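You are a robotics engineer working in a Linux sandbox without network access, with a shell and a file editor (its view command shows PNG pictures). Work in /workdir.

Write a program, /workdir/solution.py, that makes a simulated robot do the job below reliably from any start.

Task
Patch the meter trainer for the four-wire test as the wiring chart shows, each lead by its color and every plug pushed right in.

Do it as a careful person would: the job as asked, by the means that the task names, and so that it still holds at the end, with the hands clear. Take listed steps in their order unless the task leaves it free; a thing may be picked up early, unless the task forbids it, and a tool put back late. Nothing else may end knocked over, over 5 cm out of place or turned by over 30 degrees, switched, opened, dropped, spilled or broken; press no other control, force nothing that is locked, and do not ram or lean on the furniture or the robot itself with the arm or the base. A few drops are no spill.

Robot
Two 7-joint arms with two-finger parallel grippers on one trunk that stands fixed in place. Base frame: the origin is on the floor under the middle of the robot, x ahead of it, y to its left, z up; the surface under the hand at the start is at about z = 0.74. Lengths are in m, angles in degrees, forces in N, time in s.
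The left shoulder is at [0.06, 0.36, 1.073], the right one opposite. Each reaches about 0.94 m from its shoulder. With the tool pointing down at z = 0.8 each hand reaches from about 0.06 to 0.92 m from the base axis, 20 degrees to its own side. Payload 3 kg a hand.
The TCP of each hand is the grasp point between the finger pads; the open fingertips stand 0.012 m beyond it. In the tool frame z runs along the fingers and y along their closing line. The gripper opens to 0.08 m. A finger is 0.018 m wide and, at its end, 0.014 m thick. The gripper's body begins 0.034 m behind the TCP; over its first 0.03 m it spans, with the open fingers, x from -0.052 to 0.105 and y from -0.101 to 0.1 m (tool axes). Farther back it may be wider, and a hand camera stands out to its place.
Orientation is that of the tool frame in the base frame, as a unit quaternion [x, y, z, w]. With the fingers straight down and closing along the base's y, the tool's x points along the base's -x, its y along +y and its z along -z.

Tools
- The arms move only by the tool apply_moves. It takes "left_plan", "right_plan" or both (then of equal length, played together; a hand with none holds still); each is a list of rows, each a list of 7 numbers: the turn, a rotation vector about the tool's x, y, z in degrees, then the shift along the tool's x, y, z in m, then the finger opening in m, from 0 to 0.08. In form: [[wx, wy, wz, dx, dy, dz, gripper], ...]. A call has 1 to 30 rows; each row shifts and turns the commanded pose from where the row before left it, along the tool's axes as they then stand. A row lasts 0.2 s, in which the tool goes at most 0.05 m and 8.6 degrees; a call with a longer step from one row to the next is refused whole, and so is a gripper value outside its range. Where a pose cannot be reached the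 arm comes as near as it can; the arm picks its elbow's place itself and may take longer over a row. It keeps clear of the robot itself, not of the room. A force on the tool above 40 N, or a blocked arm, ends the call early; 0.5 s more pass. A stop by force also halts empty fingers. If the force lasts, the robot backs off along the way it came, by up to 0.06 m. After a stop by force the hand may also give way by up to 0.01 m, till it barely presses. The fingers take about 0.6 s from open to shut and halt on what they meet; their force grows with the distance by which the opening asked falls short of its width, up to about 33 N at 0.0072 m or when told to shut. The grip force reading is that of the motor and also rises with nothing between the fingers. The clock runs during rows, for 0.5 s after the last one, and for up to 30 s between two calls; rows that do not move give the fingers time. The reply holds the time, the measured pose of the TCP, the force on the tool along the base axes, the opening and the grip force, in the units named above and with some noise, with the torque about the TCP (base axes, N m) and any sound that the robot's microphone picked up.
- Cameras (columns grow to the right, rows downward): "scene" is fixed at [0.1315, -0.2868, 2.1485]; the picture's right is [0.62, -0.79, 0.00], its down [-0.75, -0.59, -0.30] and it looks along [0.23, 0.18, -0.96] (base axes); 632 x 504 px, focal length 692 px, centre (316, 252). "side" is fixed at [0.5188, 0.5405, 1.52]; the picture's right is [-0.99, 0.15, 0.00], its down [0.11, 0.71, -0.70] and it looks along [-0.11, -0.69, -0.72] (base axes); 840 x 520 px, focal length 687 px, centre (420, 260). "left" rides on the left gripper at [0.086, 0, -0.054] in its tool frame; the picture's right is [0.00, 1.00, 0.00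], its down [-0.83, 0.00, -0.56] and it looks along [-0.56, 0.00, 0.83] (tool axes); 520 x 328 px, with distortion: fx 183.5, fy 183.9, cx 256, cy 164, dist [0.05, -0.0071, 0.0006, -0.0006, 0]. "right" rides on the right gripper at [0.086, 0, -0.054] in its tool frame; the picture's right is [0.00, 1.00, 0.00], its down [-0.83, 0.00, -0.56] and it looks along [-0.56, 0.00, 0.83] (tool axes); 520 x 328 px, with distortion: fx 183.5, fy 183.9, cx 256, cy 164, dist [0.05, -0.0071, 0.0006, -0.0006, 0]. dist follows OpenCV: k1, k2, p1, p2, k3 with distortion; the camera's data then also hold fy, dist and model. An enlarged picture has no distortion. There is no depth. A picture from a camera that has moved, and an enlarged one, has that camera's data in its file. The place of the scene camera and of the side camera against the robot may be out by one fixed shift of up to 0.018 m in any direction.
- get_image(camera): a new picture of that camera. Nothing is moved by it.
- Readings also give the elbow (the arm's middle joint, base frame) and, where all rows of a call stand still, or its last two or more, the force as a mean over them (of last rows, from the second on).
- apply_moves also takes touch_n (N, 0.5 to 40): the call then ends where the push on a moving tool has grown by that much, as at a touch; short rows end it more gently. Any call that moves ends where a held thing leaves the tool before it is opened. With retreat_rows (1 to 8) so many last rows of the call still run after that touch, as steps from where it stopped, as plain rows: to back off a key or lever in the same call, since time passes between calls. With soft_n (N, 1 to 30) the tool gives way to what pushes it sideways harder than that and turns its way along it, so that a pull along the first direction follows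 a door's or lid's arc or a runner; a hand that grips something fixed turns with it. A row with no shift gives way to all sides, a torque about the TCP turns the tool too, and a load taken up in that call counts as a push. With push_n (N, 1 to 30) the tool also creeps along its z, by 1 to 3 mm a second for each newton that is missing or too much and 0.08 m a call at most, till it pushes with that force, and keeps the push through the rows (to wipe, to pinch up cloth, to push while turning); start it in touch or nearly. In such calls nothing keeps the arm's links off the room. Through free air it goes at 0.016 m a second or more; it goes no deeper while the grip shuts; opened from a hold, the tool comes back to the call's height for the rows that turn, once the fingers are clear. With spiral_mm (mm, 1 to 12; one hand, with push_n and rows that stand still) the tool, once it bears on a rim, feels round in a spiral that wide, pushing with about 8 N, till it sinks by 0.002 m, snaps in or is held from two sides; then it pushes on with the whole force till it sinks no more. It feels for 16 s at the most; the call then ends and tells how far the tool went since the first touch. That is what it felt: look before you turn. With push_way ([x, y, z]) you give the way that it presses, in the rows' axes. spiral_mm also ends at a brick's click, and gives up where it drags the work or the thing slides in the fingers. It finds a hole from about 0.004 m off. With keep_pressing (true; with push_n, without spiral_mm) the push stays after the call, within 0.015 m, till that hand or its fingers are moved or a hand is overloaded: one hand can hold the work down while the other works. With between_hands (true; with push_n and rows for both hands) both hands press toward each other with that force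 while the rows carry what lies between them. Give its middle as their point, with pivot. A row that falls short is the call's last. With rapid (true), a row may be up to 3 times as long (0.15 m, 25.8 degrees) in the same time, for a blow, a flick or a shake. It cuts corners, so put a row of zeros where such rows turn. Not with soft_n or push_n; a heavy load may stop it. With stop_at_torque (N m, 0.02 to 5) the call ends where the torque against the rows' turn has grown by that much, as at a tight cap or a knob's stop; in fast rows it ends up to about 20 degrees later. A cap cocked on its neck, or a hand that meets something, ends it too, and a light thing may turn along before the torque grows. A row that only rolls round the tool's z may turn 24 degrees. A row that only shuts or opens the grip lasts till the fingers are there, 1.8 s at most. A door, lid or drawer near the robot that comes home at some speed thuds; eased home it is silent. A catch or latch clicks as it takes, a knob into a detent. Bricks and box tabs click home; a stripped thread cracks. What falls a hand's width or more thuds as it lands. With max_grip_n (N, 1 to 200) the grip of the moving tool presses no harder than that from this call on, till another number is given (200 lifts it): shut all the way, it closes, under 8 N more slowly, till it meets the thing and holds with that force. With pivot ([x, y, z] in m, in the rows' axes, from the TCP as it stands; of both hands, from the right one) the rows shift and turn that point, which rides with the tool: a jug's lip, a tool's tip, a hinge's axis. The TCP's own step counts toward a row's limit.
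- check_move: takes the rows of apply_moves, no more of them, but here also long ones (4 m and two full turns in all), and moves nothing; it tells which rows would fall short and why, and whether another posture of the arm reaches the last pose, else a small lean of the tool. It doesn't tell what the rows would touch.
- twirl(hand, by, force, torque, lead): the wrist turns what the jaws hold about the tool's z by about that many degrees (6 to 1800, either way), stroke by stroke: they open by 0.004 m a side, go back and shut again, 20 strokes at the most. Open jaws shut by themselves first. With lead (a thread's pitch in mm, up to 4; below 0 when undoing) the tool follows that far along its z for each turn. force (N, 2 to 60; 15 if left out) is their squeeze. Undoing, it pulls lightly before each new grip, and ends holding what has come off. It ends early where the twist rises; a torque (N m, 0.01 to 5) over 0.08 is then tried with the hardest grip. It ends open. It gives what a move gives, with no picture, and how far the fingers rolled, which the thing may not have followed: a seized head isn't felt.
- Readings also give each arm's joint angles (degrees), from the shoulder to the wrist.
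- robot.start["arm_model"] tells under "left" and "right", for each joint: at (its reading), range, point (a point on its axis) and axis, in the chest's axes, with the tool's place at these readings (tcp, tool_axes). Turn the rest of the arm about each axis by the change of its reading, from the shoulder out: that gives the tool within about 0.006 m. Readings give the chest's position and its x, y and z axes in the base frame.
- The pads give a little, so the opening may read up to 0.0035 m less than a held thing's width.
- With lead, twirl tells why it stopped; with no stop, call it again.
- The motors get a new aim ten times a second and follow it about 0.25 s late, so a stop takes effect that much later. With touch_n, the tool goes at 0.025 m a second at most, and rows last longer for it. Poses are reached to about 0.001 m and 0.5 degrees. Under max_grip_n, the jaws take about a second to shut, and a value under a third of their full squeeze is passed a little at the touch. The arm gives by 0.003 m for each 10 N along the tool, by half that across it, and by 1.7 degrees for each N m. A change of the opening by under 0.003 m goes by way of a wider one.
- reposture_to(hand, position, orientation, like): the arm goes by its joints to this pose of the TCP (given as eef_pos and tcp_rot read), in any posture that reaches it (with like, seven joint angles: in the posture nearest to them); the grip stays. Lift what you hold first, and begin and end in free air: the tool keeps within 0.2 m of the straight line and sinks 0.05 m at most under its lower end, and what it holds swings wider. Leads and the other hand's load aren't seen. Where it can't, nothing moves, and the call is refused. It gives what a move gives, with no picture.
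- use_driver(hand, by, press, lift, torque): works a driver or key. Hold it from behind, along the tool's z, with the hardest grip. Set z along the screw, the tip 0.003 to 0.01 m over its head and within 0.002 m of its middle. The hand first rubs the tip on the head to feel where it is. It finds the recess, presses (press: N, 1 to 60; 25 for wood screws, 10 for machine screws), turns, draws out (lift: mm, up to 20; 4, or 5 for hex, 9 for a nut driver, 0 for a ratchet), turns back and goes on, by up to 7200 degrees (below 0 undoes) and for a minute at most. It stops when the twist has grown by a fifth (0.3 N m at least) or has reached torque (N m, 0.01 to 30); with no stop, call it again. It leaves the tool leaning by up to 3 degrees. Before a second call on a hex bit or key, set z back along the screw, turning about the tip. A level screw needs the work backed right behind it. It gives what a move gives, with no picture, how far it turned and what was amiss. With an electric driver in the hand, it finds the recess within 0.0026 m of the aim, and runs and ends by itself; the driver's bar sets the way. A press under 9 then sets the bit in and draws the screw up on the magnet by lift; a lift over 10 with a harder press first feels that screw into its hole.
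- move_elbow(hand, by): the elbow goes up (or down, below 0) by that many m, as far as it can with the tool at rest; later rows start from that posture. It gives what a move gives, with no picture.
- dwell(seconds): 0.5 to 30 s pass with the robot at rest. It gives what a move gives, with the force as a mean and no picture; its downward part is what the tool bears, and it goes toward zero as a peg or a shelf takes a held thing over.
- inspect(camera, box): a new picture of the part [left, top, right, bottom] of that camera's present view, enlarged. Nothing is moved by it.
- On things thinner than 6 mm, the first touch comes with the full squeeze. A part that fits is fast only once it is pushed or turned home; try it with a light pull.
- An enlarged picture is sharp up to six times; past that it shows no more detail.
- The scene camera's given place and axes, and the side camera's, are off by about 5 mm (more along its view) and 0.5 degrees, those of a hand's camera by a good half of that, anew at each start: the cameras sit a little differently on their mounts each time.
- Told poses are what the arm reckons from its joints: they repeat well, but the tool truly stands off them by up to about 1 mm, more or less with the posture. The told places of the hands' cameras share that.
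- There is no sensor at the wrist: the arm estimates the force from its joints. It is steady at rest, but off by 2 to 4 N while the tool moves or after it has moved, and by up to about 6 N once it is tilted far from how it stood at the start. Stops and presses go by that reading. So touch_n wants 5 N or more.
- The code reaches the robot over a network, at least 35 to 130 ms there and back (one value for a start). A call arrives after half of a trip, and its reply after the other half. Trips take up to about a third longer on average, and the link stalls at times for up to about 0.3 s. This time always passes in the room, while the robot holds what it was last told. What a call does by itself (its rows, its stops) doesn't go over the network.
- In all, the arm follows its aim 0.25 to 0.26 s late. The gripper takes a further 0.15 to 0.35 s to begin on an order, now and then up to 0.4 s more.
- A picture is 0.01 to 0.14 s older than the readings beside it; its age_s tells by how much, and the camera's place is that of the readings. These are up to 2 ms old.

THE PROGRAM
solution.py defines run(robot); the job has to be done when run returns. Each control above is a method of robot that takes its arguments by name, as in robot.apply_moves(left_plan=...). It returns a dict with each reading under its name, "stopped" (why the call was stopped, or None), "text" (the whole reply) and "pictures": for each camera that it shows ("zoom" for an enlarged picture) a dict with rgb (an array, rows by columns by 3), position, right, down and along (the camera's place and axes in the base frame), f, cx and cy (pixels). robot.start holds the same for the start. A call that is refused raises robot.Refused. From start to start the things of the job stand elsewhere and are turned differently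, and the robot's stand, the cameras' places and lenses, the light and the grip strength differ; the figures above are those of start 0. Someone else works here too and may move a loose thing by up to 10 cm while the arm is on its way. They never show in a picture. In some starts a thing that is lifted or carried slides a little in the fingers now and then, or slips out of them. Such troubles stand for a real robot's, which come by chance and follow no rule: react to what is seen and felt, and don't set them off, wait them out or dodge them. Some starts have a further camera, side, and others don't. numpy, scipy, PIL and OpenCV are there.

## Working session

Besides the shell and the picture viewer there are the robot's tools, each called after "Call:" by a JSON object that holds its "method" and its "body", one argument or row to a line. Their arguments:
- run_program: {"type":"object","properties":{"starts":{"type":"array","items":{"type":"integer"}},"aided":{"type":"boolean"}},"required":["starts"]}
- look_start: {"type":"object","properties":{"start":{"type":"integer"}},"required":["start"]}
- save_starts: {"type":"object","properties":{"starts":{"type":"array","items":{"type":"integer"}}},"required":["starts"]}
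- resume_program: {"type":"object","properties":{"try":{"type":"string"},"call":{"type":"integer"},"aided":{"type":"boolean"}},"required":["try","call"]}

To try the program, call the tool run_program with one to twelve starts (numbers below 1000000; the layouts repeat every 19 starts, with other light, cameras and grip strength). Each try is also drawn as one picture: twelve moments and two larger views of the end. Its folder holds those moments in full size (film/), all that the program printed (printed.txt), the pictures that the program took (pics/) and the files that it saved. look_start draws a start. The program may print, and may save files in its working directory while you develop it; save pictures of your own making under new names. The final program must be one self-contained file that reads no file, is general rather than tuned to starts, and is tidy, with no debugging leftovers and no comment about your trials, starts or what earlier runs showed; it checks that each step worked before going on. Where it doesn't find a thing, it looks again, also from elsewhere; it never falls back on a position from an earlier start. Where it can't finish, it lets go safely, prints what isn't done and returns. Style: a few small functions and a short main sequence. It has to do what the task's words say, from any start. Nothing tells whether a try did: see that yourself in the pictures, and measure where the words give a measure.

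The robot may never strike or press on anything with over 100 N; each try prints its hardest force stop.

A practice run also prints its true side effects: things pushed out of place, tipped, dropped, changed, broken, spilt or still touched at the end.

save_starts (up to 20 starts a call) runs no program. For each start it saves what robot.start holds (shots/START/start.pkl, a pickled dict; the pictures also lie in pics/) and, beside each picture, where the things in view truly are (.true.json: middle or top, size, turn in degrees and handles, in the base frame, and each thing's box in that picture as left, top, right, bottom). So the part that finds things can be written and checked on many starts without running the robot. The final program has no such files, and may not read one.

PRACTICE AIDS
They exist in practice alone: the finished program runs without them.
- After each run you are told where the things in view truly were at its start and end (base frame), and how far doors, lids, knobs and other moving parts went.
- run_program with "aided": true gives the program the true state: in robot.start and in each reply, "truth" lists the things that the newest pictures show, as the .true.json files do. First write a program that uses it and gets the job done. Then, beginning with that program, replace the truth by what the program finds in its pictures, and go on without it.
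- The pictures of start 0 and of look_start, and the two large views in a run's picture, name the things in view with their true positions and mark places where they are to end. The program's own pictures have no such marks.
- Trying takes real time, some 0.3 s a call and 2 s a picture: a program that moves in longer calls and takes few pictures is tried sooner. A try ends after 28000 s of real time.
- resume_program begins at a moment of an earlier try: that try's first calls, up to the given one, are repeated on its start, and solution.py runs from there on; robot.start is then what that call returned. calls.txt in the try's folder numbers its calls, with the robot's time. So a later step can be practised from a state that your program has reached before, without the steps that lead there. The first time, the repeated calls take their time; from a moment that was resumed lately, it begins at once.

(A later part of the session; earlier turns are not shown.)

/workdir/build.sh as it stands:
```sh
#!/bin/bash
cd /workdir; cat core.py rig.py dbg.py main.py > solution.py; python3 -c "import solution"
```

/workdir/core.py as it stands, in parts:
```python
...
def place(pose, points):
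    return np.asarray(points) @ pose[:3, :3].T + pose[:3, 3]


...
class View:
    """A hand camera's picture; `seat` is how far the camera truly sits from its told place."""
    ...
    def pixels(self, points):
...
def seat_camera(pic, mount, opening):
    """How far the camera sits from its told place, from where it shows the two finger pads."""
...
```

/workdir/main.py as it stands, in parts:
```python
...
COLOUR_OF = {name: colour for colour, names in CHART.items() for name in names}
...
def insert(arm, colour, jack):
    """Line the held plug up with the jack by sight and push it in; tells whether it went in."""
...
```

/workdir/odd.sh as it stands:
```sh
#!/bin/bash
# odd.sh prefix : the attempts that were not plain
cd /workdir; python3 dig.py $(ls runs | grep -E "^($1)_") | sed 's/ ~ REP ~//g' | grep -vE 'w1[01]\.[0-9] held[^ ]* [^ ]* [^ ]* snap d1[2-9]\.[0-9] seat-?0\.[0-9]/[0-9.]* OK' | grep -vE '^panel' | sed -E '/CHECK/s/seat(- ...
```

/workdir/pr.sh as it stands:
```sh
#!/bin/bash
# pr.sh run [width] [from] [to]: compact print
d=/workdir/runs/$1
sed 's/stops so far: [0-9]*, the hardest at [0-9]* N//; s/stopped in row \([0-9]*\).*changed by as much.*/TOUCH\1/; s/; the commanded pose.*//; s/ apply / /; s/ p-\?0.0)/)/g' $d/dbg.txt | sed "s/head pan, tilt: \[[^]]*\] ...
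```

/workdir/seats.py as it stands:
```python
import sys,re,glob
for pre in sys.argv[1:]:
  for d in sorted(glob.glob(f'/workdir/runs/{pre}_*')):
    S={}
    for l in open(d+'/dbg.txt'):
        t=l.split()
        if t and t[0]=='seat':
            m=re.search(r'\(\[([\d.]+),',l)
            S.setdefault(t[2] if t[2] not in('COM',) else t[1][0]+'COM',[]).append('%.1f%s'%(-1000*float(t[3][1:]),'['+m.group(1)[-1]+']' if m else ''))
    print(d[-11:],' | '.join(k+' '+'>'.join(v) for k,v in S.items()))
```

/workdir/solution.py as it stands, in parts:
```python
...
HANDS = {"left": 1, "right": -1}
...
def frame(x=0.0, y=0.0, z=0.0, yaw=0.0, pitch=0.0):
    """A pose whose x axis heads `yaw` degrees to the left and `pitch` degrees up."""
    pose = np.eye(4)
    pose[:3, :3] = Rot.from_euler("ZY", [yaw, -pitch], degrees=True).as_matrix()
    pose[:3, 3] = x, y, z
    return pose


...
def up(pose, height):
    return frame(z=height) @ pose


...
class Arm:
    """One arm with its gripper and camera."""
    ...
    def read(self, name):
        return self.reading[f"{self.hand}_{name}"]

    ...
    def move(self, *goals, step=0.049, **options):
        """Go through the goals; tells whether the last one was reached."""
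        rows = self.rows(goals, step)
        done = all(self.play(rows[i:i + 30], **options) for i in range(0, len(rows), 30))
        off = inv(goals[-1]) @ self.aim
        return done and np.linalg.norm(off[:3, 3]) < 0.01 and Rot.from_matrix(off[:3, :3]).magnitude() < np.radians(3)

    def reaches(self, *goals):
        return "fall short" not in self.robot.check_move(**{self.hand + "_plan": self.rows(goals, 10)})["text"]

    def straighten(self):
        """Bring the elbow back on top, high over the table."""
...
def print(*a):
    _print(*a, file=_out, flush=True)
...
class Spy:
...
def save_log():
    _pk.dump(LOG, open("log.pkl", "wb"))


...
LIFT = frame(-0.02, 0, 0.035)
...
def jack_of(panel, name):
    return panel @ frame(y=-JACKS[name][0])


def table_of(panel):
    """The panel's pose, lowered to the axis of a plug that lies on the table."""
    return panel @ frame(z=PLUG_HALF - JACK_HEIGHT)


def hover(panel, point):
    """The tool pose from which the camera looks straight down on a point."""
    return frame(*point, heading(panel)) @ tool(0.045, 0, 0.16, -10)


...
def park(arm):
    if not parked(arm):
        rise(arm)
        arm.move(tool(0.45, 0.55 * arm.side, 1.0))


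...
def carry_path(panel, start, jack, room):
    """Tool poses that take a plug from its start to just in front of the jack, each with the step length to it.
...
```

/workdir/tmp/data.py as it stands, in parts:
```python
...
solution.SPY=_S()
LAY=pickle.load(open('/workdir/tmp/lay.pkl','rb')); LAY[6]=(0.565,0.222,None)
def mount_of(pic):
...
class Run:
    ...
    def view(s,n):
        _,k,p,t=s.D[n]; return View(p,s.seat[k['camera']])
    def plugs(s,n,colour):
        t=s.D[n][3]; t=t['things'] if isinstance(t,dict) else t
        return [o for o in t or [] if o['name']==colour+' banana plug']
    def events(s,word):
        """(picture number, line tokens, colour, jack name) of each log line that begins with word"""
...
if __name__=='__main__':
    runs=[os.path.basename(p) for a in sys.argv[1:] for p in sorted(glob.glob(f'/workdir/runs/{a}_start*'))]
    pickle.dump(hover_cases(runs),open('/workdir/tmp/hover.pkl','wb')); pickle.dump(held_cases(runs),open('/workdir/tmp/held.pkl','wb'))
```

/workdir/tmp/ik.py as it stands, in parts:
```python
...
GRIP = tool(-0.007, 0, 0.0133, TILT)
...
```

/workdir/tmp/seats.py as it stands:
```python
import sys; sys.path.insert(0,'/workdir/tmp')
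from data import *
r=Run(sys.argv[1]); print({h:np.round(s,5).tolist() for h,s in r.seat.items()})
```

```bash
cd /workdir; ./odd.sh 028; python3 seats.py 028 | head -3
```

```text
== 028_start117
#110 blu S+ (0) y10.1 fit0.78 L0/0
#234 yel COM (0) y60.1 fit0.6 L-10/14 T8
#248 yel COM (1) y80.1 cable1.0/0.001 DRAW
#261 yel COM (2) y80.1 fit0.59 L-10/14 T8
#275 yel I+ (99) y0.1 RELAY w11.2 held[2.0 0.9 p4.8]0.77 snap d14.7 seat-0.2/0.64
#314 CHECK 0.4 0.1 0.4 -0.4 -0.7 -0.9 0.4 -0.5 0.4 -0.4
END 10
== 028_start121
#39 bla - (0) y50.1 fit0.81 L0/0 w14.5 held[-0.4 -0.5 p8.4]0.42 snap w11.3 d14.9 seat0.3/0.59 OK
#60 red + (0) y20.1
#186 gre COM (0) y-9.9 fit0.78 L0/0 w11.3 held[4.3 -0.5 p-4.2]0.71 T22 d4.6 snap d19.9 seat0.4/0.73 OK
#253 CHECK 0.2 0.2 0.1 -0.1 0.1 0.2 0.4 0.1 0.6 0.4
END 10
== 028_start127
#60 red + (0) y9.9 fit0.8 L0/0
#103 red A (0) y-30.1 fit0.79 L0/0 T8
#117 red A (1) y-30.1 cable1.0/0.004 DRAW w2.2
#152 blu V (0) y-0.1 fit0.8 L0/0
#241 gre COM (0) y-10.1 fit0.78 L0/0
#252 gre COM (1) y-10.1 ~ REP cable1.0/0.002 DRAW w1.9
#276 gre COM (0) y-0.1 fit0.77 L0/0
#287 gre S- (99) y-0.1 RELAY w11.2 held[2.7 0.7 p-0.4]0.73 snap d15.4 seat0.0/0.73
#353 yel I+ (0) y9.9 fit0.74 L-10/4 w11.1 held[-0.1 0.5 p2.8]0.31 T22 d0.1 snap d13.5 seat-0.6/0.61 OK
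#375 CHECK -1.0 0.3 0.3 0.2 -0.6 0.8 0.4 0.0 0.4 0.1
END 10
== 028_start141
#248 CHECK -0.1 -0.1 0.2 0.1 -0.1 -0.1 0.3 0.1 0.4 0.1
END 10
== 028_start144
#60 red A (0) y30.2
#97 red + (0) y40.2 fit0.79 L0/1 w11.0 held[0.3 0.6 p0.4]0.35 snap d7.6 seat0.0/0.61 OK
#251 CHECK 0.2 0.1 0.2 -0.4 -0.0 0.0 0.4 0.0 0.6 0.0
END 10
== 028_start147
#66 red + (0) y29.8
#168 gre S- (0) y19.8
#244 yel COM (0) y29.8 fit0.6 L35/21 w11.1 held[1.2 1.9 p-2.7]0.48 snap d13.7 seat1.0/0.62 w11.1 T22 d12.5 STOP#270 d12.8 seat-0.4/0.74 OK
#275 CHECK 0.4 0.2 0.4 -0.4 0.0 0.1 0.6 0.1 0.5 -0.0
END 10
== 028_start156
#105 blu S+ (0) y-40.3 fit0.78 L0/0 w11.1 held[1.1 0.4 p-2.5]0.52 snap d11.0 seat0.6/0.72 OK
#238 CHECK 0.2 0.3 0.4 0.1 -0.1 -0.3 0.6 -0.4 0.5 -0.7
END 10
== 028_start157
#133 blu V (0) y-50.1 fit0.78 L0/0 w11.2 held[1.9 -0.4 p-5.4]0.77 T22 d3.2 snap d16.8 seat0.5/0.74 OK
#243 CHECK 0.5 0.6 0.3 -0.0 0.5 0.2 0.7 -0.1 0.5 0.0
END 10
28_start117 I- -0.0[2]>-0.9[1] | - -0.3[2]>0.4[1] | + 0.1[2]>0.1[2] | A 0.4[2]>0.4[2] | S+ 0.4[2]>0.4[2] | V 0.4[2]>0.4[2] | S- -0.5[2]>-0.5[2] | VCOM -0.5[2]>-0.4[2] | I+ -0.8[2]>-0.2[2]>-0.7[2] | ACOM -0.4[2]>-0.4[2]
28_start121 I- -0.0[2]>0.2[2] | - 0.3[2]>0.2[2] | + 0.4[2]>0.2[2] | A 0.1[2]>0.1[2] | S+ 0.5[2]>0.4[2] | V 0.5[2]>0.6[2] | S- 0.2[2]>0.1[2] | VCOM 0.4[2]>0.4[2] | ACOM -0.0[2]>-0.1[2] | I+ 0.1[2]>0.1[2]
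28_start127 I- 0.1[2]>0.8[1] | - 0.1[2]>-1.0[2] | + 0.2[2]>0.3[2] | A 0.3[2]>0.3[2] | V 0.4[2]>0.4[2] | S+ 0.3[2]>0.4[2] | S- -0.0[2]>0.0[2]>0.0[2] | VCOM -0.0[2]>0.1[2] | ACOM 0.1[2]>0.2[2] | I+ -0.6[2]>-0.6[2]
```

```bash
cd /workdir && for a in "127 61 72" "127 153 164" "127 242 251" "127 277 286" "117 111 121" "121 61 68" "144 61 68" "147 67 73" "147 169 175"; do set -- $a; echo "== $a"; J=1 ./pr.sh 028_start$1 190 $2 $3 | grep -v '^loose'; done
```

```text
== 127 61 72
   #63 check: left hand would fall short: row 1, 7 (row 1: the arm is stretched; short by 0.013 m and 1.0 degrees; another posture of the arm reaches the last pose)
   #64 t100 l [0.4507, 0.3007, 0.9993] F[0.4, -0.6, -1.4] w0.0221 J[40, -24, -32, 152, -16, 51, 21]  
   #65 t103 repos l [0.4496, 0.3002, 1.0002] F[1.7, -0.8, -1.0] w0.0221 J[-30, -27, 39, 152, 21, 52, -8] {'hand': 'left', 'position': [0.45, 0.3, 1.0], 'orientation': [0, 1, 0, 0], 'like': [
   #66 check: left hand would fall short: row 1, 7 (row 1: the arm is stretched; short by 0.01 m and 0.0 degrees; another posture of the arm reaches the last pose)
   #67 t106 l [0.4499, 0.5486, 0.9992] F[1.2, -0.1, -0.8] w0.0221 J[-47, -15, 21, 146, 7, 49, -31]  
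   #69 t109 r [0.5641, -0.2496, 0.908] F[-0.7, 1.9, -0.2] w0.0801 J[11, 13, 1, 126, 2, 51, 10]  
plug red (0.5222 -0.2466 0.7456 y12.9 p0.2) 0.8 ([0.522, -0.247, 0.746], 13.0, 90)
landing [0/0]
   #71 t112 r [0.5157, -0.2466, 0.8033] F[0.3, 1.0, -0.4] w0.0 J[24, 26, -11, 155, -7, -31, 10]  
   #72 t114 r [0.5161, -0.2477, 0.7807] F[0.4, 1.9, -0.3] w0.0 J[16, 30, -2, 153, 0, -32, 2] {'touch_n': 10} 
== 127 153 164
   #155 check: left hand would fall short: row 1, 2, 3, 4, 5, 6, 7, 8, 14 (row 1: the arm is stretched; short by 0.161 m and 5.0 degrees; no clear posture reaches the last pose from here)
   #156 t241 l [0.4494, 0.2994, 1.0003] F[-0.5, -1.3, -1.6] w0.0221 J[-1, -21, 10, 152, 5, 49, 5]  
   #157 t243 repos l [0.4505, 0.2999, 1.0003] F[0.5, -0.2, -1.5] w0.0221 J[-30, -27, 40, 151, 21, 52, -8] {'hand': 'left', 'position': [0.45, 0.3, 1.0], 'orientation': [0, 1, 0, 0], 'like': 
   #158 check: left hand would fall short: row 1, 2, 3, 4, 5, 6, 7, 8, 14 (row 1: the arm is stretched; short by 0.129 m and 1.0 degrees; no clear posture reaches the last pose from here)
   #159 t245 l [0.4487, 0.5512, 0.9986] F[0.2, 0.1, -1.9] w0.0221 J[-47, -15, 21, 146, 7, 49, -32]  
   #161 t247 r [0.5791, -0.375, 0.9052] F[0.3, 1.0, 2.2] w0.0219 J[-18, 14, 16, 125, -6, 51, 3]  
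plug blue (0.5332 -0.3759 0.7454 y4.0 p0.2) 0.8 ([0.533, -0.376, 0.746], 4.0, 90)
landing [0/0]
   #163 t250 r [0.5262, -0.3762, 0.8044] F[-0.2, 2.0, -0.6] w0.0 J[-41, 32, 42, 154, 27, -33, -40]  
   #164 t252 r [0.5276, -0.3771, 0.777] F[0.2, 1.0, -0.8] w0.0 J[-16, 31, 12, 153, 2, -33, -13] {'touch_n': 10} 
== 127 242 251
   #245 t398 r [0.539, -0.3417, 0.9064] F[1.0, 2.4, 1.0] w0.0221 J[-106, -28, 107, 131, 32, 57, -22]  
plug green (0.4989 -0.3450 0.7458 y-11.3 p0.2) 0.78 ([0.498, -0.345, 0.746], -11.0, 90)
landing [0/0]
   #247 t402 r [0.4934, -0.3453, 0.8027] F[1.5, 1.1, 0.2] w0.0 J[-143, -27, 150, 161, -2, -33, 26]  
   #248 t404 r [0.4942, -0.3434, 0.7968] F[1.1, 0.2, 0.2] w0.0 J[-154, -26, 163, 160, 8, -32, 15] {'touch_n': 10} 
   #249 t406 r [0.4941, -0.3434, 0.7968] F[1.3, 0.8, 0.3] w0.0219 J[-155, -26, 163, 160, 8, -32, 15]  
   #250 t406 r [0.4742, -0.3392, 0.8316] F[2.9, 1.6, 0.4] w0.0219 J[-143, -17, 154, 166, 10, -29, 15]  
   #251 t408 r [0.4743, -0.3386, 0.9199] F[1.7, 1.0, -0.1] w0.0219 J[-112, 1, 135, 156, 88, -17, -57]  
== 127 277 286
   #280 t446 r [0.5643, -0.4188, 0.905] F[0.8, 2.1, 0.6] w0.0218 J[-40, 15, 34, 127, -12, 52, 2]  
plug green (0.5223 -0.4200 0.7457 y-2.3 p0.1) 0.77 ([0.522, -0.42, 0.746], -2.0, 88)
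landing [0/0]
   #282 t449 r [0.5157, -0.4198, 0.8044] F[1.6, 1.3, 0.7] w0.0 J[-29, 27, 22, 156, 10, -32, -19]  
   #283 t450 r [0.5161, -0.42, 0.789] F[1.7, 1.4, 0.9] w0.0 J[-19, 28, 10, 155, 0, -33, -9] {'touch_n': 10} 
   #284 t452 r [0.5161, -0.4201, 0.789] F[1.9, 1.7, 0.9] w0.0219 J[-19, 28, 10, 155, 0, -33, -9]  
   #285 t452 r [0.4962, -0.4195, 0.8233] F[2.0, 0.9, -1.1] w0.0219 J[-21, 20, 11, 161, -2, -30, -8]  
   #286 t454 r [0.4967, -0.4196, 0.9206] F[1.8, 1.6, -0.8] w0.0219 J[-30, -2, 8, 159, -59, -12, 41]  
== 117 111 121
   #114 t170 r [0.5546, -0.3216, 0.9066] F[0.0, 0.3, 1.5] w0.0222 J[15, 11, -11, 130, 3, 50, 2]  
plug blue (0.5134 -0.3230 0.7461 y5.7 p-0.1) 0.78 ([0.513, -0.323, 0.746], 6.0, 90)
landing [0/0]
   #116 t174 r [0.5081, -0.3232, 0.8053] F[0.9, -2.8, -0.5] w0.0 J[2, 24, 2, 158, 0, -33, -2]  
   #117 t175 r [0.5081, -0.3237, 0.8031] F[1.2, -1.5, -0.6] w0.0 J[2, 25, 2, 158, 0, -33, -2] {'touch_n': 10} 
   #118 t176 r [0.5081, -0.3237, 0.8031] F[1.3, -1.1, 0.0] w0.022 J[2, 25, 2, 158, 0, -33, -2]  
   #119 t177 r [0.4875, -0.3261, 0.8374] F[1.0, 0.8, -1.6] w0.022 J[2, 16, 2, 164, 0, -30, -1]  
   #120 t178 r [0.489, -0.3248, 0.9199] F[0.2, -0.2, -1.3] w0.022 J[1, -5, 1, 167, -8, -12, 5]  
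   #121 t181 r [0.5368, -0.0799, 1.0464] F[-1.4, 0.9, -0.8] w0.022 J[16, 14, 12, 102, 7, 84, 26]  
----- 1 blue RESISTOR S+ (0.5046 -0.2614 0.7460 y10.1) 0
== 121 61 68
   #63 check: left hand would fall short: row 1, 2 (row 1: the arm is stretched; short by 0.099 m and 4.0 degrees; another posture of the arm reaches the last pose)
   #64 t99 l [0.4504, 0.2975, 1.0009] F[-0.2, 0.4, -0.4] w0.0223 J[-5, -22, 14, 152, 7, 49, 4]  
   #65 t100 repos l [0.4502, 0.3003, 0.9996] F[-1.9, -0.3, 0.7] w0.0223 J[-7, -22, 16, 152, 8, 49, 3] {'hand': 'left', 'position': [0.45, 0.3, 1.0], 'orientation': [0, 1, 0, 0], 'like': [8.0
   #66 check: left hand would fall short: row 1, 2 (row 1: the arm is stretched; short by 0.051 m and 1.0 degrees; another posture of the arm reaches the last pose)
   #67 t102 l [0.4507, 0.5496, 1.0007] F[-1.0, 0.2, 1.1] w0.0223 J[-21, -14, -5, 145, -2, 48, -25]  
   #68 check: right hand would fall short: row 8, 9, 14 (row 8: the arm is stretched; short by 0.032 m and 0.0 degrees; no clear posture reaches the last pose from here)
== 144 61 68
   #63 check: left hand would fall short: row 1, 2 (row 1: the arm is stretched; short by 0.059 m and 2.0 degrees; another posture of the arm reaches the last pose)
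   #64 t98 l [0.4508, 0.3, 0.9992] F[0.8, -0.1, 0.2] w0.022 J[5, -21, 4, 152, 2, 49, 7]  
   #65 t100 repos l [0.4503, 0.2996, 0.9996] F[1.5, 1.1, 0.2] w0.022 J[-26, -25, 35, 152, 18, 51, -5] {'hand': 'left', 'position': [0.45, 0.3, 1.0], 'orientation': [0, 1, 0, 0], 'like': [-0.
   #66 check: left hand would fall short: row 1, 2 (row 1: the arm is stretched; short by 0.039 m and 1.0 degrees; another posture of the arm reaches the last pose)
   #67 t101 l [0.4491, 0.5499, 1.0003] F[2.5, 1.5, 0.2] w0.022 J[-42, -15, 16, 145, 6, 49, -30]  
   #68 check: right hand would fall short: row 8, 9, 10 (row 8: the arm is stretched; short by 0.154 m and 0.0 degrees; another posture of the arm reaches the last pose)
== 147 67 73
   #69 check: left hand would fall short: row 1 (row 1: the arm is stretched; short by 0.03 m and 1.0 degrees; another posture of the arm reaches the last pose)
   #70 t108 l [0.4492, 0.2998, 0.9997] F[0.2, 0.4, -1.2] w0.0221 J[1, -21, 8, 152, 4, 49, 6]  
   #71 t110 repos l [0.4501, 0.2992, 0.9996] F[-1.7, 1.1, -0.4] w0.0221 J[-30, -27, 40, 152, 21, 52, -8] {'hand': 'left', 'position': [0.45, 0.3, 1.0], 'orientation': [0, 1, 0, 0], 'like': [
   #72 check: left hand would fall short: row 1 (row 1: the arm is stretched; short by 0.013 m and 0.0 degrees; another posture of the arm reaches the last pose)
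   #73 t112 l [0.4499, 0.5507, 1.0005] F[-1.0, -0.2, -0.7] w0.0221 J[-47, -15, 20, 145, 7, 49, -32]  
== 147 169 175
   #171 check: right hand would fall short: row 1 (row 1: the arm is stretched; short by 0.01 m and 1.0 degrees; another posture of the arm reaches the last pose)
   #172 t268 r [0.4507, -0.2999, 1.0002] F[1.8, -0.4, 0.4] w0.0221 J[-22, -24, 31, 152, 16, 51, -4]  
   #173 t270 repos r [0.4507, -0.3, 1.0002] F[0.8, -0.6, -0.5] w0.0221 J[-16, -23, 24, 152, 12, 50, -1] {'hand': 'right', 'position': [0.45, -0.3, 1.0], 'orientation': [0, 1, 0, 0], 'like': 
   #174 check: right hand would fall short: row 1 (row 1: the arm is stretched; short by 0.005 m and 0.0 degrees; another posture of the arm reaches the last pose)
   #175 t272 r [0.6347, -0.0272, 1.0462] F[0.1, -2.3, 0.5] w0.0221 J[6, 41, 33, 67, -8, 96, 37]  
----- 1 green RESISTOR S- (0.7094 -0.0297 0.7460 y9.8) 0
```

```bash
cd /workdir && python3 tmp/ik.py | head -14; cat > tmp/h2.py <<'E'


def run(robot):
    global SPY
    SPY = robot = Spy(robot)
    arms = [Arm(robot, hand) for hand in HANDS]
    panel = frame(0.615, 0.122, 0.7795)
    park(arms[0])
    arm = arms[1]
    arm.opening = 0.0
    for by in (-0.12, -0.25):
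        for x, y, yaw in ((0.51, -0.33, 5), (0.46, -0.36, -25), (0.46, -0.43, 40), (0.42, -0.30, -50), (0.38, -0.36, 0)):
            plug = frame(x, y, 0.756, yaw)
            arm.straighten()
            arm.move(hover(panel, plug[:3, 3]))
            arm.reading = robot.move_elbow(hand="right", by=by); e = arm.read("elbow")
            jack = jack_of(panel, "VOLTMETER V")
            path = [pose for pose, _ in carry_path(panel, plug @ LIFT, jack, table_of(panel) @ frame(-0.1, -0.38))]
            ok0 = arm.reaches(up(plug @ GRIP, 0.13), plug @ GRIP, *path)
            ok = arm.move(up(plug @ GRIP, 0.13), up(plug @ GRIP, 0.045)) and arm.move(plug @ GRIP, step=0.01)
            j = np.round(arm.read("joint angles")).astype(int).tolist()
            ok2 = ok and arm.move(*path, step=0.035)
            print("TEST", by, x, y, yaw, "elbow", e, ok0, ok, j, ok2, np.round(arm.read("joint angles")).astype(int).tolist())
    save_log()
E
./build.sh; cat tmp/h2.py >> solution.py
```

```text
pick (J4,J5,J6) by x; rows dy
0.00  238   -0  44 | 168    0 -54 | 157    0 -41 | 149    0 -34 | 137    0 -25 | 122    0 -15
0.10  173   19 -59 | 165   16 -49 | 154   16 -38 | 147   17 -32 | 134   20 -24 | 117   35 -14
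0.20  165   37 -43 | 157   35 -39 | 146   36 -32 | 138   39 -27 | 124   51 -20 | 104  -85   6
0.35  136   84 -29 | 128   85 -27 | 123  -96  18 | 116  -91  16 | 107  -79  14 |  94  -62  15
0.50  120  -72  28 | 113  -71  26 | 105  -66  25 |  98  -62  24 |  87  -54  25 |  69  -41  29
pre (J4,J5,J6) by x; rows dy
0.00  231   -0  52 | 174    0 -44 | 162    0 -33 | 153    0 -27 | 141    0 -20 | 126    0 -11
0.10  180   23 -48 | 171   21 -40 | 159   21 -31 | 150   22 -26 | 138   29 -18 | 113  -81   1
0.20  169   48 -35 | 161   45 -32 | 149   48 -26 | 139   54 -22 | 116   96 -16 | 110  -71   6
0.35  145  -90  23 | 137  -90  20 | 128  -86  17 | 121  -80  16 | 112  -70  15 |  99  -54  16
0.50  123  -65  30 | 117  -64  28 | 109  -60  26 | 102  -56  26 |  91  -49  27 |  73  -39  30
pre-20 (J4,J5,J6) by x; rows dy
0.00  180    0 -10 | 168    0  -5 | 154   -0   2 | 145   -0   7 | 132   -0  13 | 115   -0  21
```

Call:
{"method": "run_program", "body": {
  "starts": [121],
  "aided": true
}}

```text
start 121: the program ran to its end; ended at 256 s after 91 calls; force stops 0; side effects: none; picture: runs/029_start121/film.png
truly, at the start (base frame, m): black patch lead middle [0.569, 0.17, 0.742]; black banana plug middle [0.696, 0.185, 0.746], turned -97.0 degrees; black banana plug middle [0.689, 0.125, 0.746], turned -97.0 degrees; red patch lead middle [0.545, -0.159, 0.742]; red banana plug middle [0.652, -0.091, 0.746], turned -71.0 degrees; red banana plug middle [0.672, -0.147, 0.746], turned -71.0 degrees; yellow patch lead middle [0.563, 0.299, 0.742]; yellow banana plug middle [0.686, 0.331, 0.746], turned -89.0 degrees; yellow banana plug middle [0.687, 0.27, 0.746], turned -89.0 degrees; blue patch lead middle [0.51, -0.278, 0.742]; blue banana plug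 middle [0.6, -0.188, 0.746], turned -59.0 degrees; blue banana plug middle [0.631, -0.239, 0.746], turned -59.0 degrees; green patch lead middle [0.562, 0.024, 0.742]; green banana plug middle [0.69, 0.022, 0.746], turned -104.0 degrees; green banana plug middle [0.675, -0.036, 0.746], turned -104.0 degrees
truly, at the end (base frame, m): black patch lead middle [0.569, 0.17, 0.742]; black banana plug middle [0.696, 0.185, 0.746], turned -97.0 degrees; black banana plug middle [0.689, 0.125, 0.746], turned -97.0 degrees; red patch lead middle [0.545, -0.159, 0.742]; red banana plug middle [0.652, -0.091, 0.746], turned -71.0 degrees; red banana plug middle [0.672, -0.147, 0.746], turned -71.0 degrees; yellow patch lead middle [0.563, 0.299, 0.742]; yellow banana plug middle [0.686, 0.331, 0.746], turned -89.0 degrees; yellow banana plug middle [0.687, 0.27, 0.746], turned -89.0 degrees; blue patch lead middle [0.51, -0.278, 0.742]; blue banana plug middle [0.6, -0.188, 0.746], turned -59.0 degrees; blue banana plug middle [0.631, -0.239, 0.746], turned -59.0 degrees; green patch lead middle [0.562, 0.024, 0.742]; green banana plug middle [0.69, 0.022, 0.746], turned -104.0 degrees; green banana plug middle [0.675, -0.036, 0.746], turned -104.0 degrees
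```

```bash
cd /workdir && ./build.sh; grep -E 'TEST|move_ ' runs/029_start121/dbg.txt | cut -c1-260
```

```text
   #5 t9 move_ r [0.5552, -0.3303, 0.9152] F[0.9, 1.0, 2.6] w0.0 J[-74, 53, 84, 126, -54, 73, 41] {'hand': 'right', 'by': -0.12} 
TEST -0.12 0.51 -0.33 5 elbow [0.21, -0.5859, 1.255] True True [-82, 63, 63, 146, -135, 41, 82] True [-67, 54, 59, 136, -128, 35, 92]
   #14 t33 move_ r [0.5047, -0.3593, 0.9151] F[0.1, -1.7, 0.6] w0.0 J[-87, 50, 89, 136, -53, 70, 38] {'hand': 'right', 'by': -0.12} 
TEST -0.12 0.46 -0.36 -25 elbow [0.1572, -0.5979, 1.275] True True [-85, 58, 66, 156, -133, 58, 113] True [-69, 57, 60, 137, -127, 38, 88]
   #23 t59 move_ r [0.505, -0.4299, 0.9163] F[0.1, 0.2, 2.7] w0.0 J[-94, 53, 89, 134, -56, 73, 31] {'hand': 'right', 'by': -0.12} 
TEST -0.12 0.46 -0.43 40 elbow [0.125, -0.617, 1.2638] True True [-114, 79, 60, 149, -108, 35, -5] True [-62, 49, 55, 135, -128, 30, 96]
   #32 t85 move_ r [0.465, -0.3005, 0.9161] F[-0.3, 0.4, -0.5] w0.0 J[-78, -50, 86, 142, 54, 70, -32] {'hand': 'right', 'by': -0.12} 
TEST -0.12 0.42 -0.3 -50 elbow [0.0929, -0.11, 1.2801] True True [-60, -78, 122, 154, 102, 37, 22] True [-97, -63, 118, 137, 127, 37, -75]
   #41 t109 move_ r [0.4256, -0.3593, 0.9159] F[-0.2, 0.5, 0.0] w0.0 J[-77, -52, 81, 150, 55, 69, -41] {'hand': 'right', 'by': -0.12} 
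TEST -0.12 0.38 -0.36 0 elbow [0.0868, -0.1078, 1.278] True True [-88, -44, 119, 164, 152, 36, -106] True [-111, -48, 129, 133, 129, 23, -90]
   #50 t134 move_ r [0.5553, -0.33, 0.9157] F[0.0, 0.1, 0.4] w0.0 J[-74, 81, 94, 124, -73, 94, 50] {'hand': 'right', 'by': -0.25} 
TEST -0.25 0.51 -0.33 5 elbow [0.2241, -0.637, 1.1292] True True [-91, 80, 65, 148, -136, 54, 68] True [-79, 75, 67, 140, -130, 52, 77]
   #59 t160 move_ r [0.5036, -0.36, 0.9166] F[-0.4, -0.2, 2.7] w0.0 J[-87, 55, 90, 136, -56, 73, 41] {'hand': 'right', 'by': -0.25} 
TEST -0.25 0.46 -0.36 -25 elbow [0.1559, -0.6141, 1.2549] True True [-84, 56, 66, 156, -132, 56, 114] True [-71, 59, 62, 137, -127, 39, 87]
   #68 t187 move_ r [0.505, -0.4298, 0.9154] F[0.6, 2.2, 0.4] w0.0 J[-94, 56, 90, 134, -58, 76, 33] {'hand': 'right', 'by': -0.25} 
TEST -0.25 0.46 -0.43 40 elbow [0.1251, -0.628, 1.2479] True True [-116, 82, 60, 149, -108, 39, -7] True [-67, 54, 58, 136, -127, 34, 91]
   #77 t214 move_ r [0.4651, -0.3001, 0.9158] F[0.3, 0.7, 0.7] w0.0 J[-80, -68, 85, 141, 65, 83, -39] {'hand': 'right', 'by': -0.25} 
TEST -0.25 0.42 -0.3 -50 elbow [0.0918, -0.0609, 1.2] True True [-57, -82, 121, 154, 103, 41, 24] True [-95, -68, 116, 137, 127, 41, -71]
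   #86 t240 move_ r [0.4247, -0.3605, 0.9166] F[0.0, -0.2, 1.9] w0.0 J[-82, -76, 82, 148, 68, 89, -50] {'hand': 'right', 'by': -0.25} 
TEST -0.25 0.38 -0.36 0 elbow [0.098, -0.047, 1.1578] True True [-86, -45, 119, 164, 151, 36, -103] True [-108, -50, 126, 134, 129, 25, -88]
```

```bash
cd /workdir && cat > tmp/o11.py <<'E'
import sys; sys.path.insert(0,'/workdir/tmp')
from data import *
runs=[os.path.basename(p) for a in sys.argv[1:] for p in sorted(glob.glob(f'/workdir/runs/{a}_start*'))]
C=[]
for name in runs:
    r=Run(name)
    for k,t,col,nm in r.events('seat'):
        nm=t[1]+' '+t[2]; v=r.view(k); jack=jack_of(r.panel,nm); T=r.plugs(k,COLOUR_OF[nm])
        true=min(T,key=lambda o:np.linalg.norm(o['centre']-jack[:3,3])) if T else None
        C.append((r.start,k,nm,v.pic,r.seat[r.D[k][1]['camera']],r.panel,true,-1000*float(t[3][1:]),float(t[8])))
pickle.dump(C,open('/workdir/tmp/seat.pkl','wb'))
ims=[]
for st,k,nm,pic,seat,panel,true,out,share in C:
    if COLOUR_OF[nm]=='black' and true and abs(true['centre'][2]-0.78)<0.002 and (abs(out-0.2)>0.65 or panel[0,3]-0.013-true['centre'][0]>0.0005):
        v=View(pic,seat); c=v.pixels(place(jack_of(panel,nm),[(-0.02,0,0)]))[0].astype(int)
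        im=np.ascontiguousarray(cv2.copyMakeBorder(pic['rgb'],200,200,200,200,0)[c[1]+200-90:c[1]+200+90,c[0]+200-70:c[0]+200+70][::-1,::-1,::-1])
        im=cv2.resize(im,None,fx=1.6,fy=1.6); im=np.clip(im*1.5,0,255).astype(np.uint8)
        cv2.putText(im,'%d#%d m%.1f t%.0f'%(st,k,out,1000*(panel[0,3]-0.013-true['centre'][0])),(3,14),0,0.5,(0,255,255),1); ims.append(im)
print(len(C),len(ims))
while len(ims)%7: ims.append(ims[0]*0)
cv2.imwrite('/workdir/tmp/a.png',np.vstack([np.hstack(ims[k:k+7]) for k in range(0,len(ims),7)]))
E
python3 tmp/o11.py 017 018 024 028
```

```text
578 18
```

View /workdir/tmp/a.png

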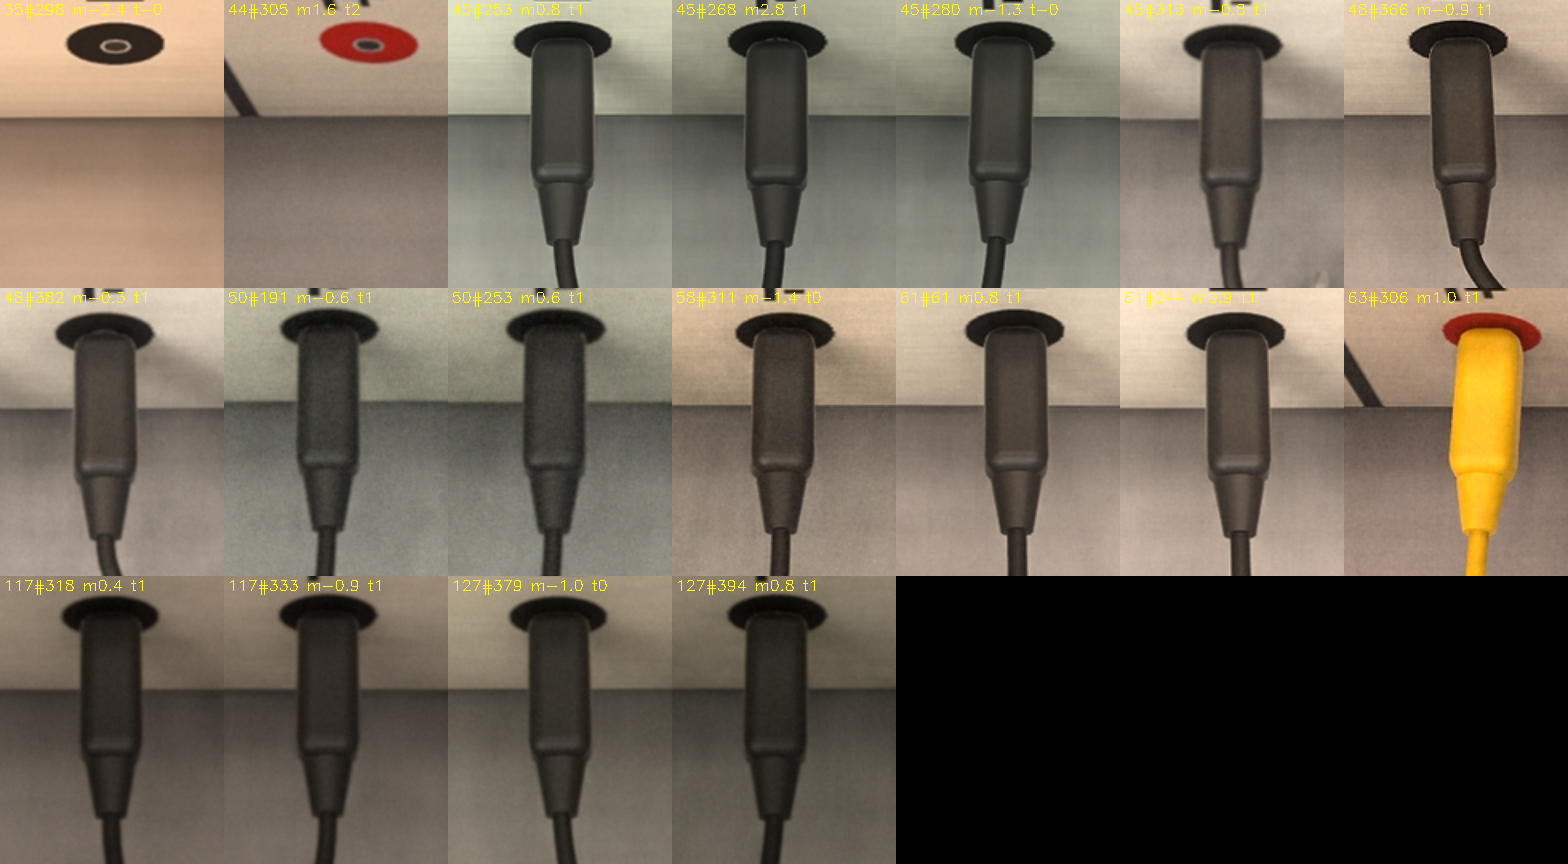

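```bash
cd /workdir && for r in runs/01[789]_* runs/02[048]_*; do awk -v r=$r '/^seat|^relay/{k=0; on=1} /^DONE|^loose|^CHECK/{if($1!="DONE")on=0} on&&/ apply /{k++; if ($0~/w0.01[01]/ && !seen) {print r,$0; seen=1}} /^seat|^relay/{seen=0}' $r/dbg.txt; done | sed 's/ J\[.*//' | cut -c6-140; grep -h '^held' runs/02[48]_*/dbg.txt | sed 's/.*jack (//' | awk '{print $2*1000, $3*1000}' | python3 -c "
import sys,numpy as np; a=np.loadtxt(sys.stdin); print(np.percentile(a,[0,5,50,95,100],axis=0))"
```

```text
018_start38    #297 t414 apply r [0.5373, -0.3648, 0.7933] F[-1.1, 2.5, 2.7] w0.0108
018_start44    #309 t416 apply l [0.541, -0.1209, 0.7935] F[-0.6, -0.6, 1.0] w0.0112
018_start45    #272 t382 apply l [0.742, -0.0212, 0.7927] F[0.3, 2.6, -0.2] w0.011
018_start48    #392 t522 apply r [0.6924, -0.2595, 0.7933] F[-1.8, 1.5, 1.1] w0.0112
019_start38    #113 t152 apply l [0.5419, -0.0219, 0.7919] F[-0.6, 0.3, -1.9] w0.011
024_start66    #85 t114 apply r [0.6943, -0.2141, 0.792] F[0.9, 0.1, 0.0] w0.011
028_start117    #281 t422 apply r [0.645, -0.0761, 0.7925] F[-0.7, -0.9, 0.9] w0.0112
028_start127    #293 t464 apply r [0.5951, -0.2583, 0.7928] F[0.6, -0.3, -0.5] w0.0112
028_start147    #268 t419 apply l [0.743, 0.0371, 0.792] F[-2.1, -0.9, -1.9] w0.0111
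[[-3.6  -1.2 ]
 [-2.38 -0.6 ]
 [ 0.    0.4 ]
 [ 1.98  1.4 ]
 [ 3.    1.8 ]]
```

```bash
cd /workdir && cat > tmp/o12.py <<'E'
import sys,json; sys.path.insert(0,'/workdir/tmp')
from data import *
zs=set()
for f in glob.glob('/workdir/shots/*/pics/000_scene.true.json'):
    zs|={t['centre'][2] for t in json.load(open(f))['things'] if 'plug' in t['name']}
print(zs)
out=[]
for d in sorted(glob.glob('/workdir/runs/02[48]_*')+glob.glob('/workdir/runs/01[78]_*')):
    r=Run(os.path.basename(d))
    for n,k,p,t in r.L[:4]:
        if 'box' in k: out.append((round(seat_camera(p,r.mount[k['camera']],0.08)[1],2),r.start))
print(sorted(out)[:12],np.median([o[0] for o in out]))
E
python3 tmp/o12.py; grep -h '^panel' runs/02[48]_*/dbg.txt | awk 'NF==8{print $7,$8} NF==7{print "      ",$7}' | paste - - | sort | head -20; head -5 runs/028_start127/calls.txt; ls runs/028_start127
```

```text
{0.746}
[(np.float64(0.7), 50), (np.float64(0.71), 38), (np.float64(0.72), 42), (np.float64(0.72), 45), (np.float64(0.73), 44), (np.float64(0.73), 58), (np.float64(0.73), 58), (np.float64(0.73), 117), (np.float64(0.73), 156), (np.float64(0.74), 38), (np.float64(0.74), 41), (np.float64(0.74), 46)] 0.75
1.01 0.81	       0.85
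1.05 0.75	       0.91
1.07 0.76	       0.77
1.07 0.9	       0.71
1.07 0.98	       0.85
1.08 0.79	       0.67
1.09 0.84	       0.86
1.09 0.88	       0.75
1.1 0.76	       0.69
1.1 0.87	       0.78
1.11 0.91	       0.75
1.11 0.92	       0.83
1.13 0.97	       0.65
1.13 0.99	       0.95
1 2.0 s apply_moves
2 2.1 s inspect
3 2.5 s get_image
4 4.9 s apply_moves
5 5.0 s inspect
calls.txt
dbg.txt
film
film.png
log.pkl
pics
printed.txt
solution.py
```

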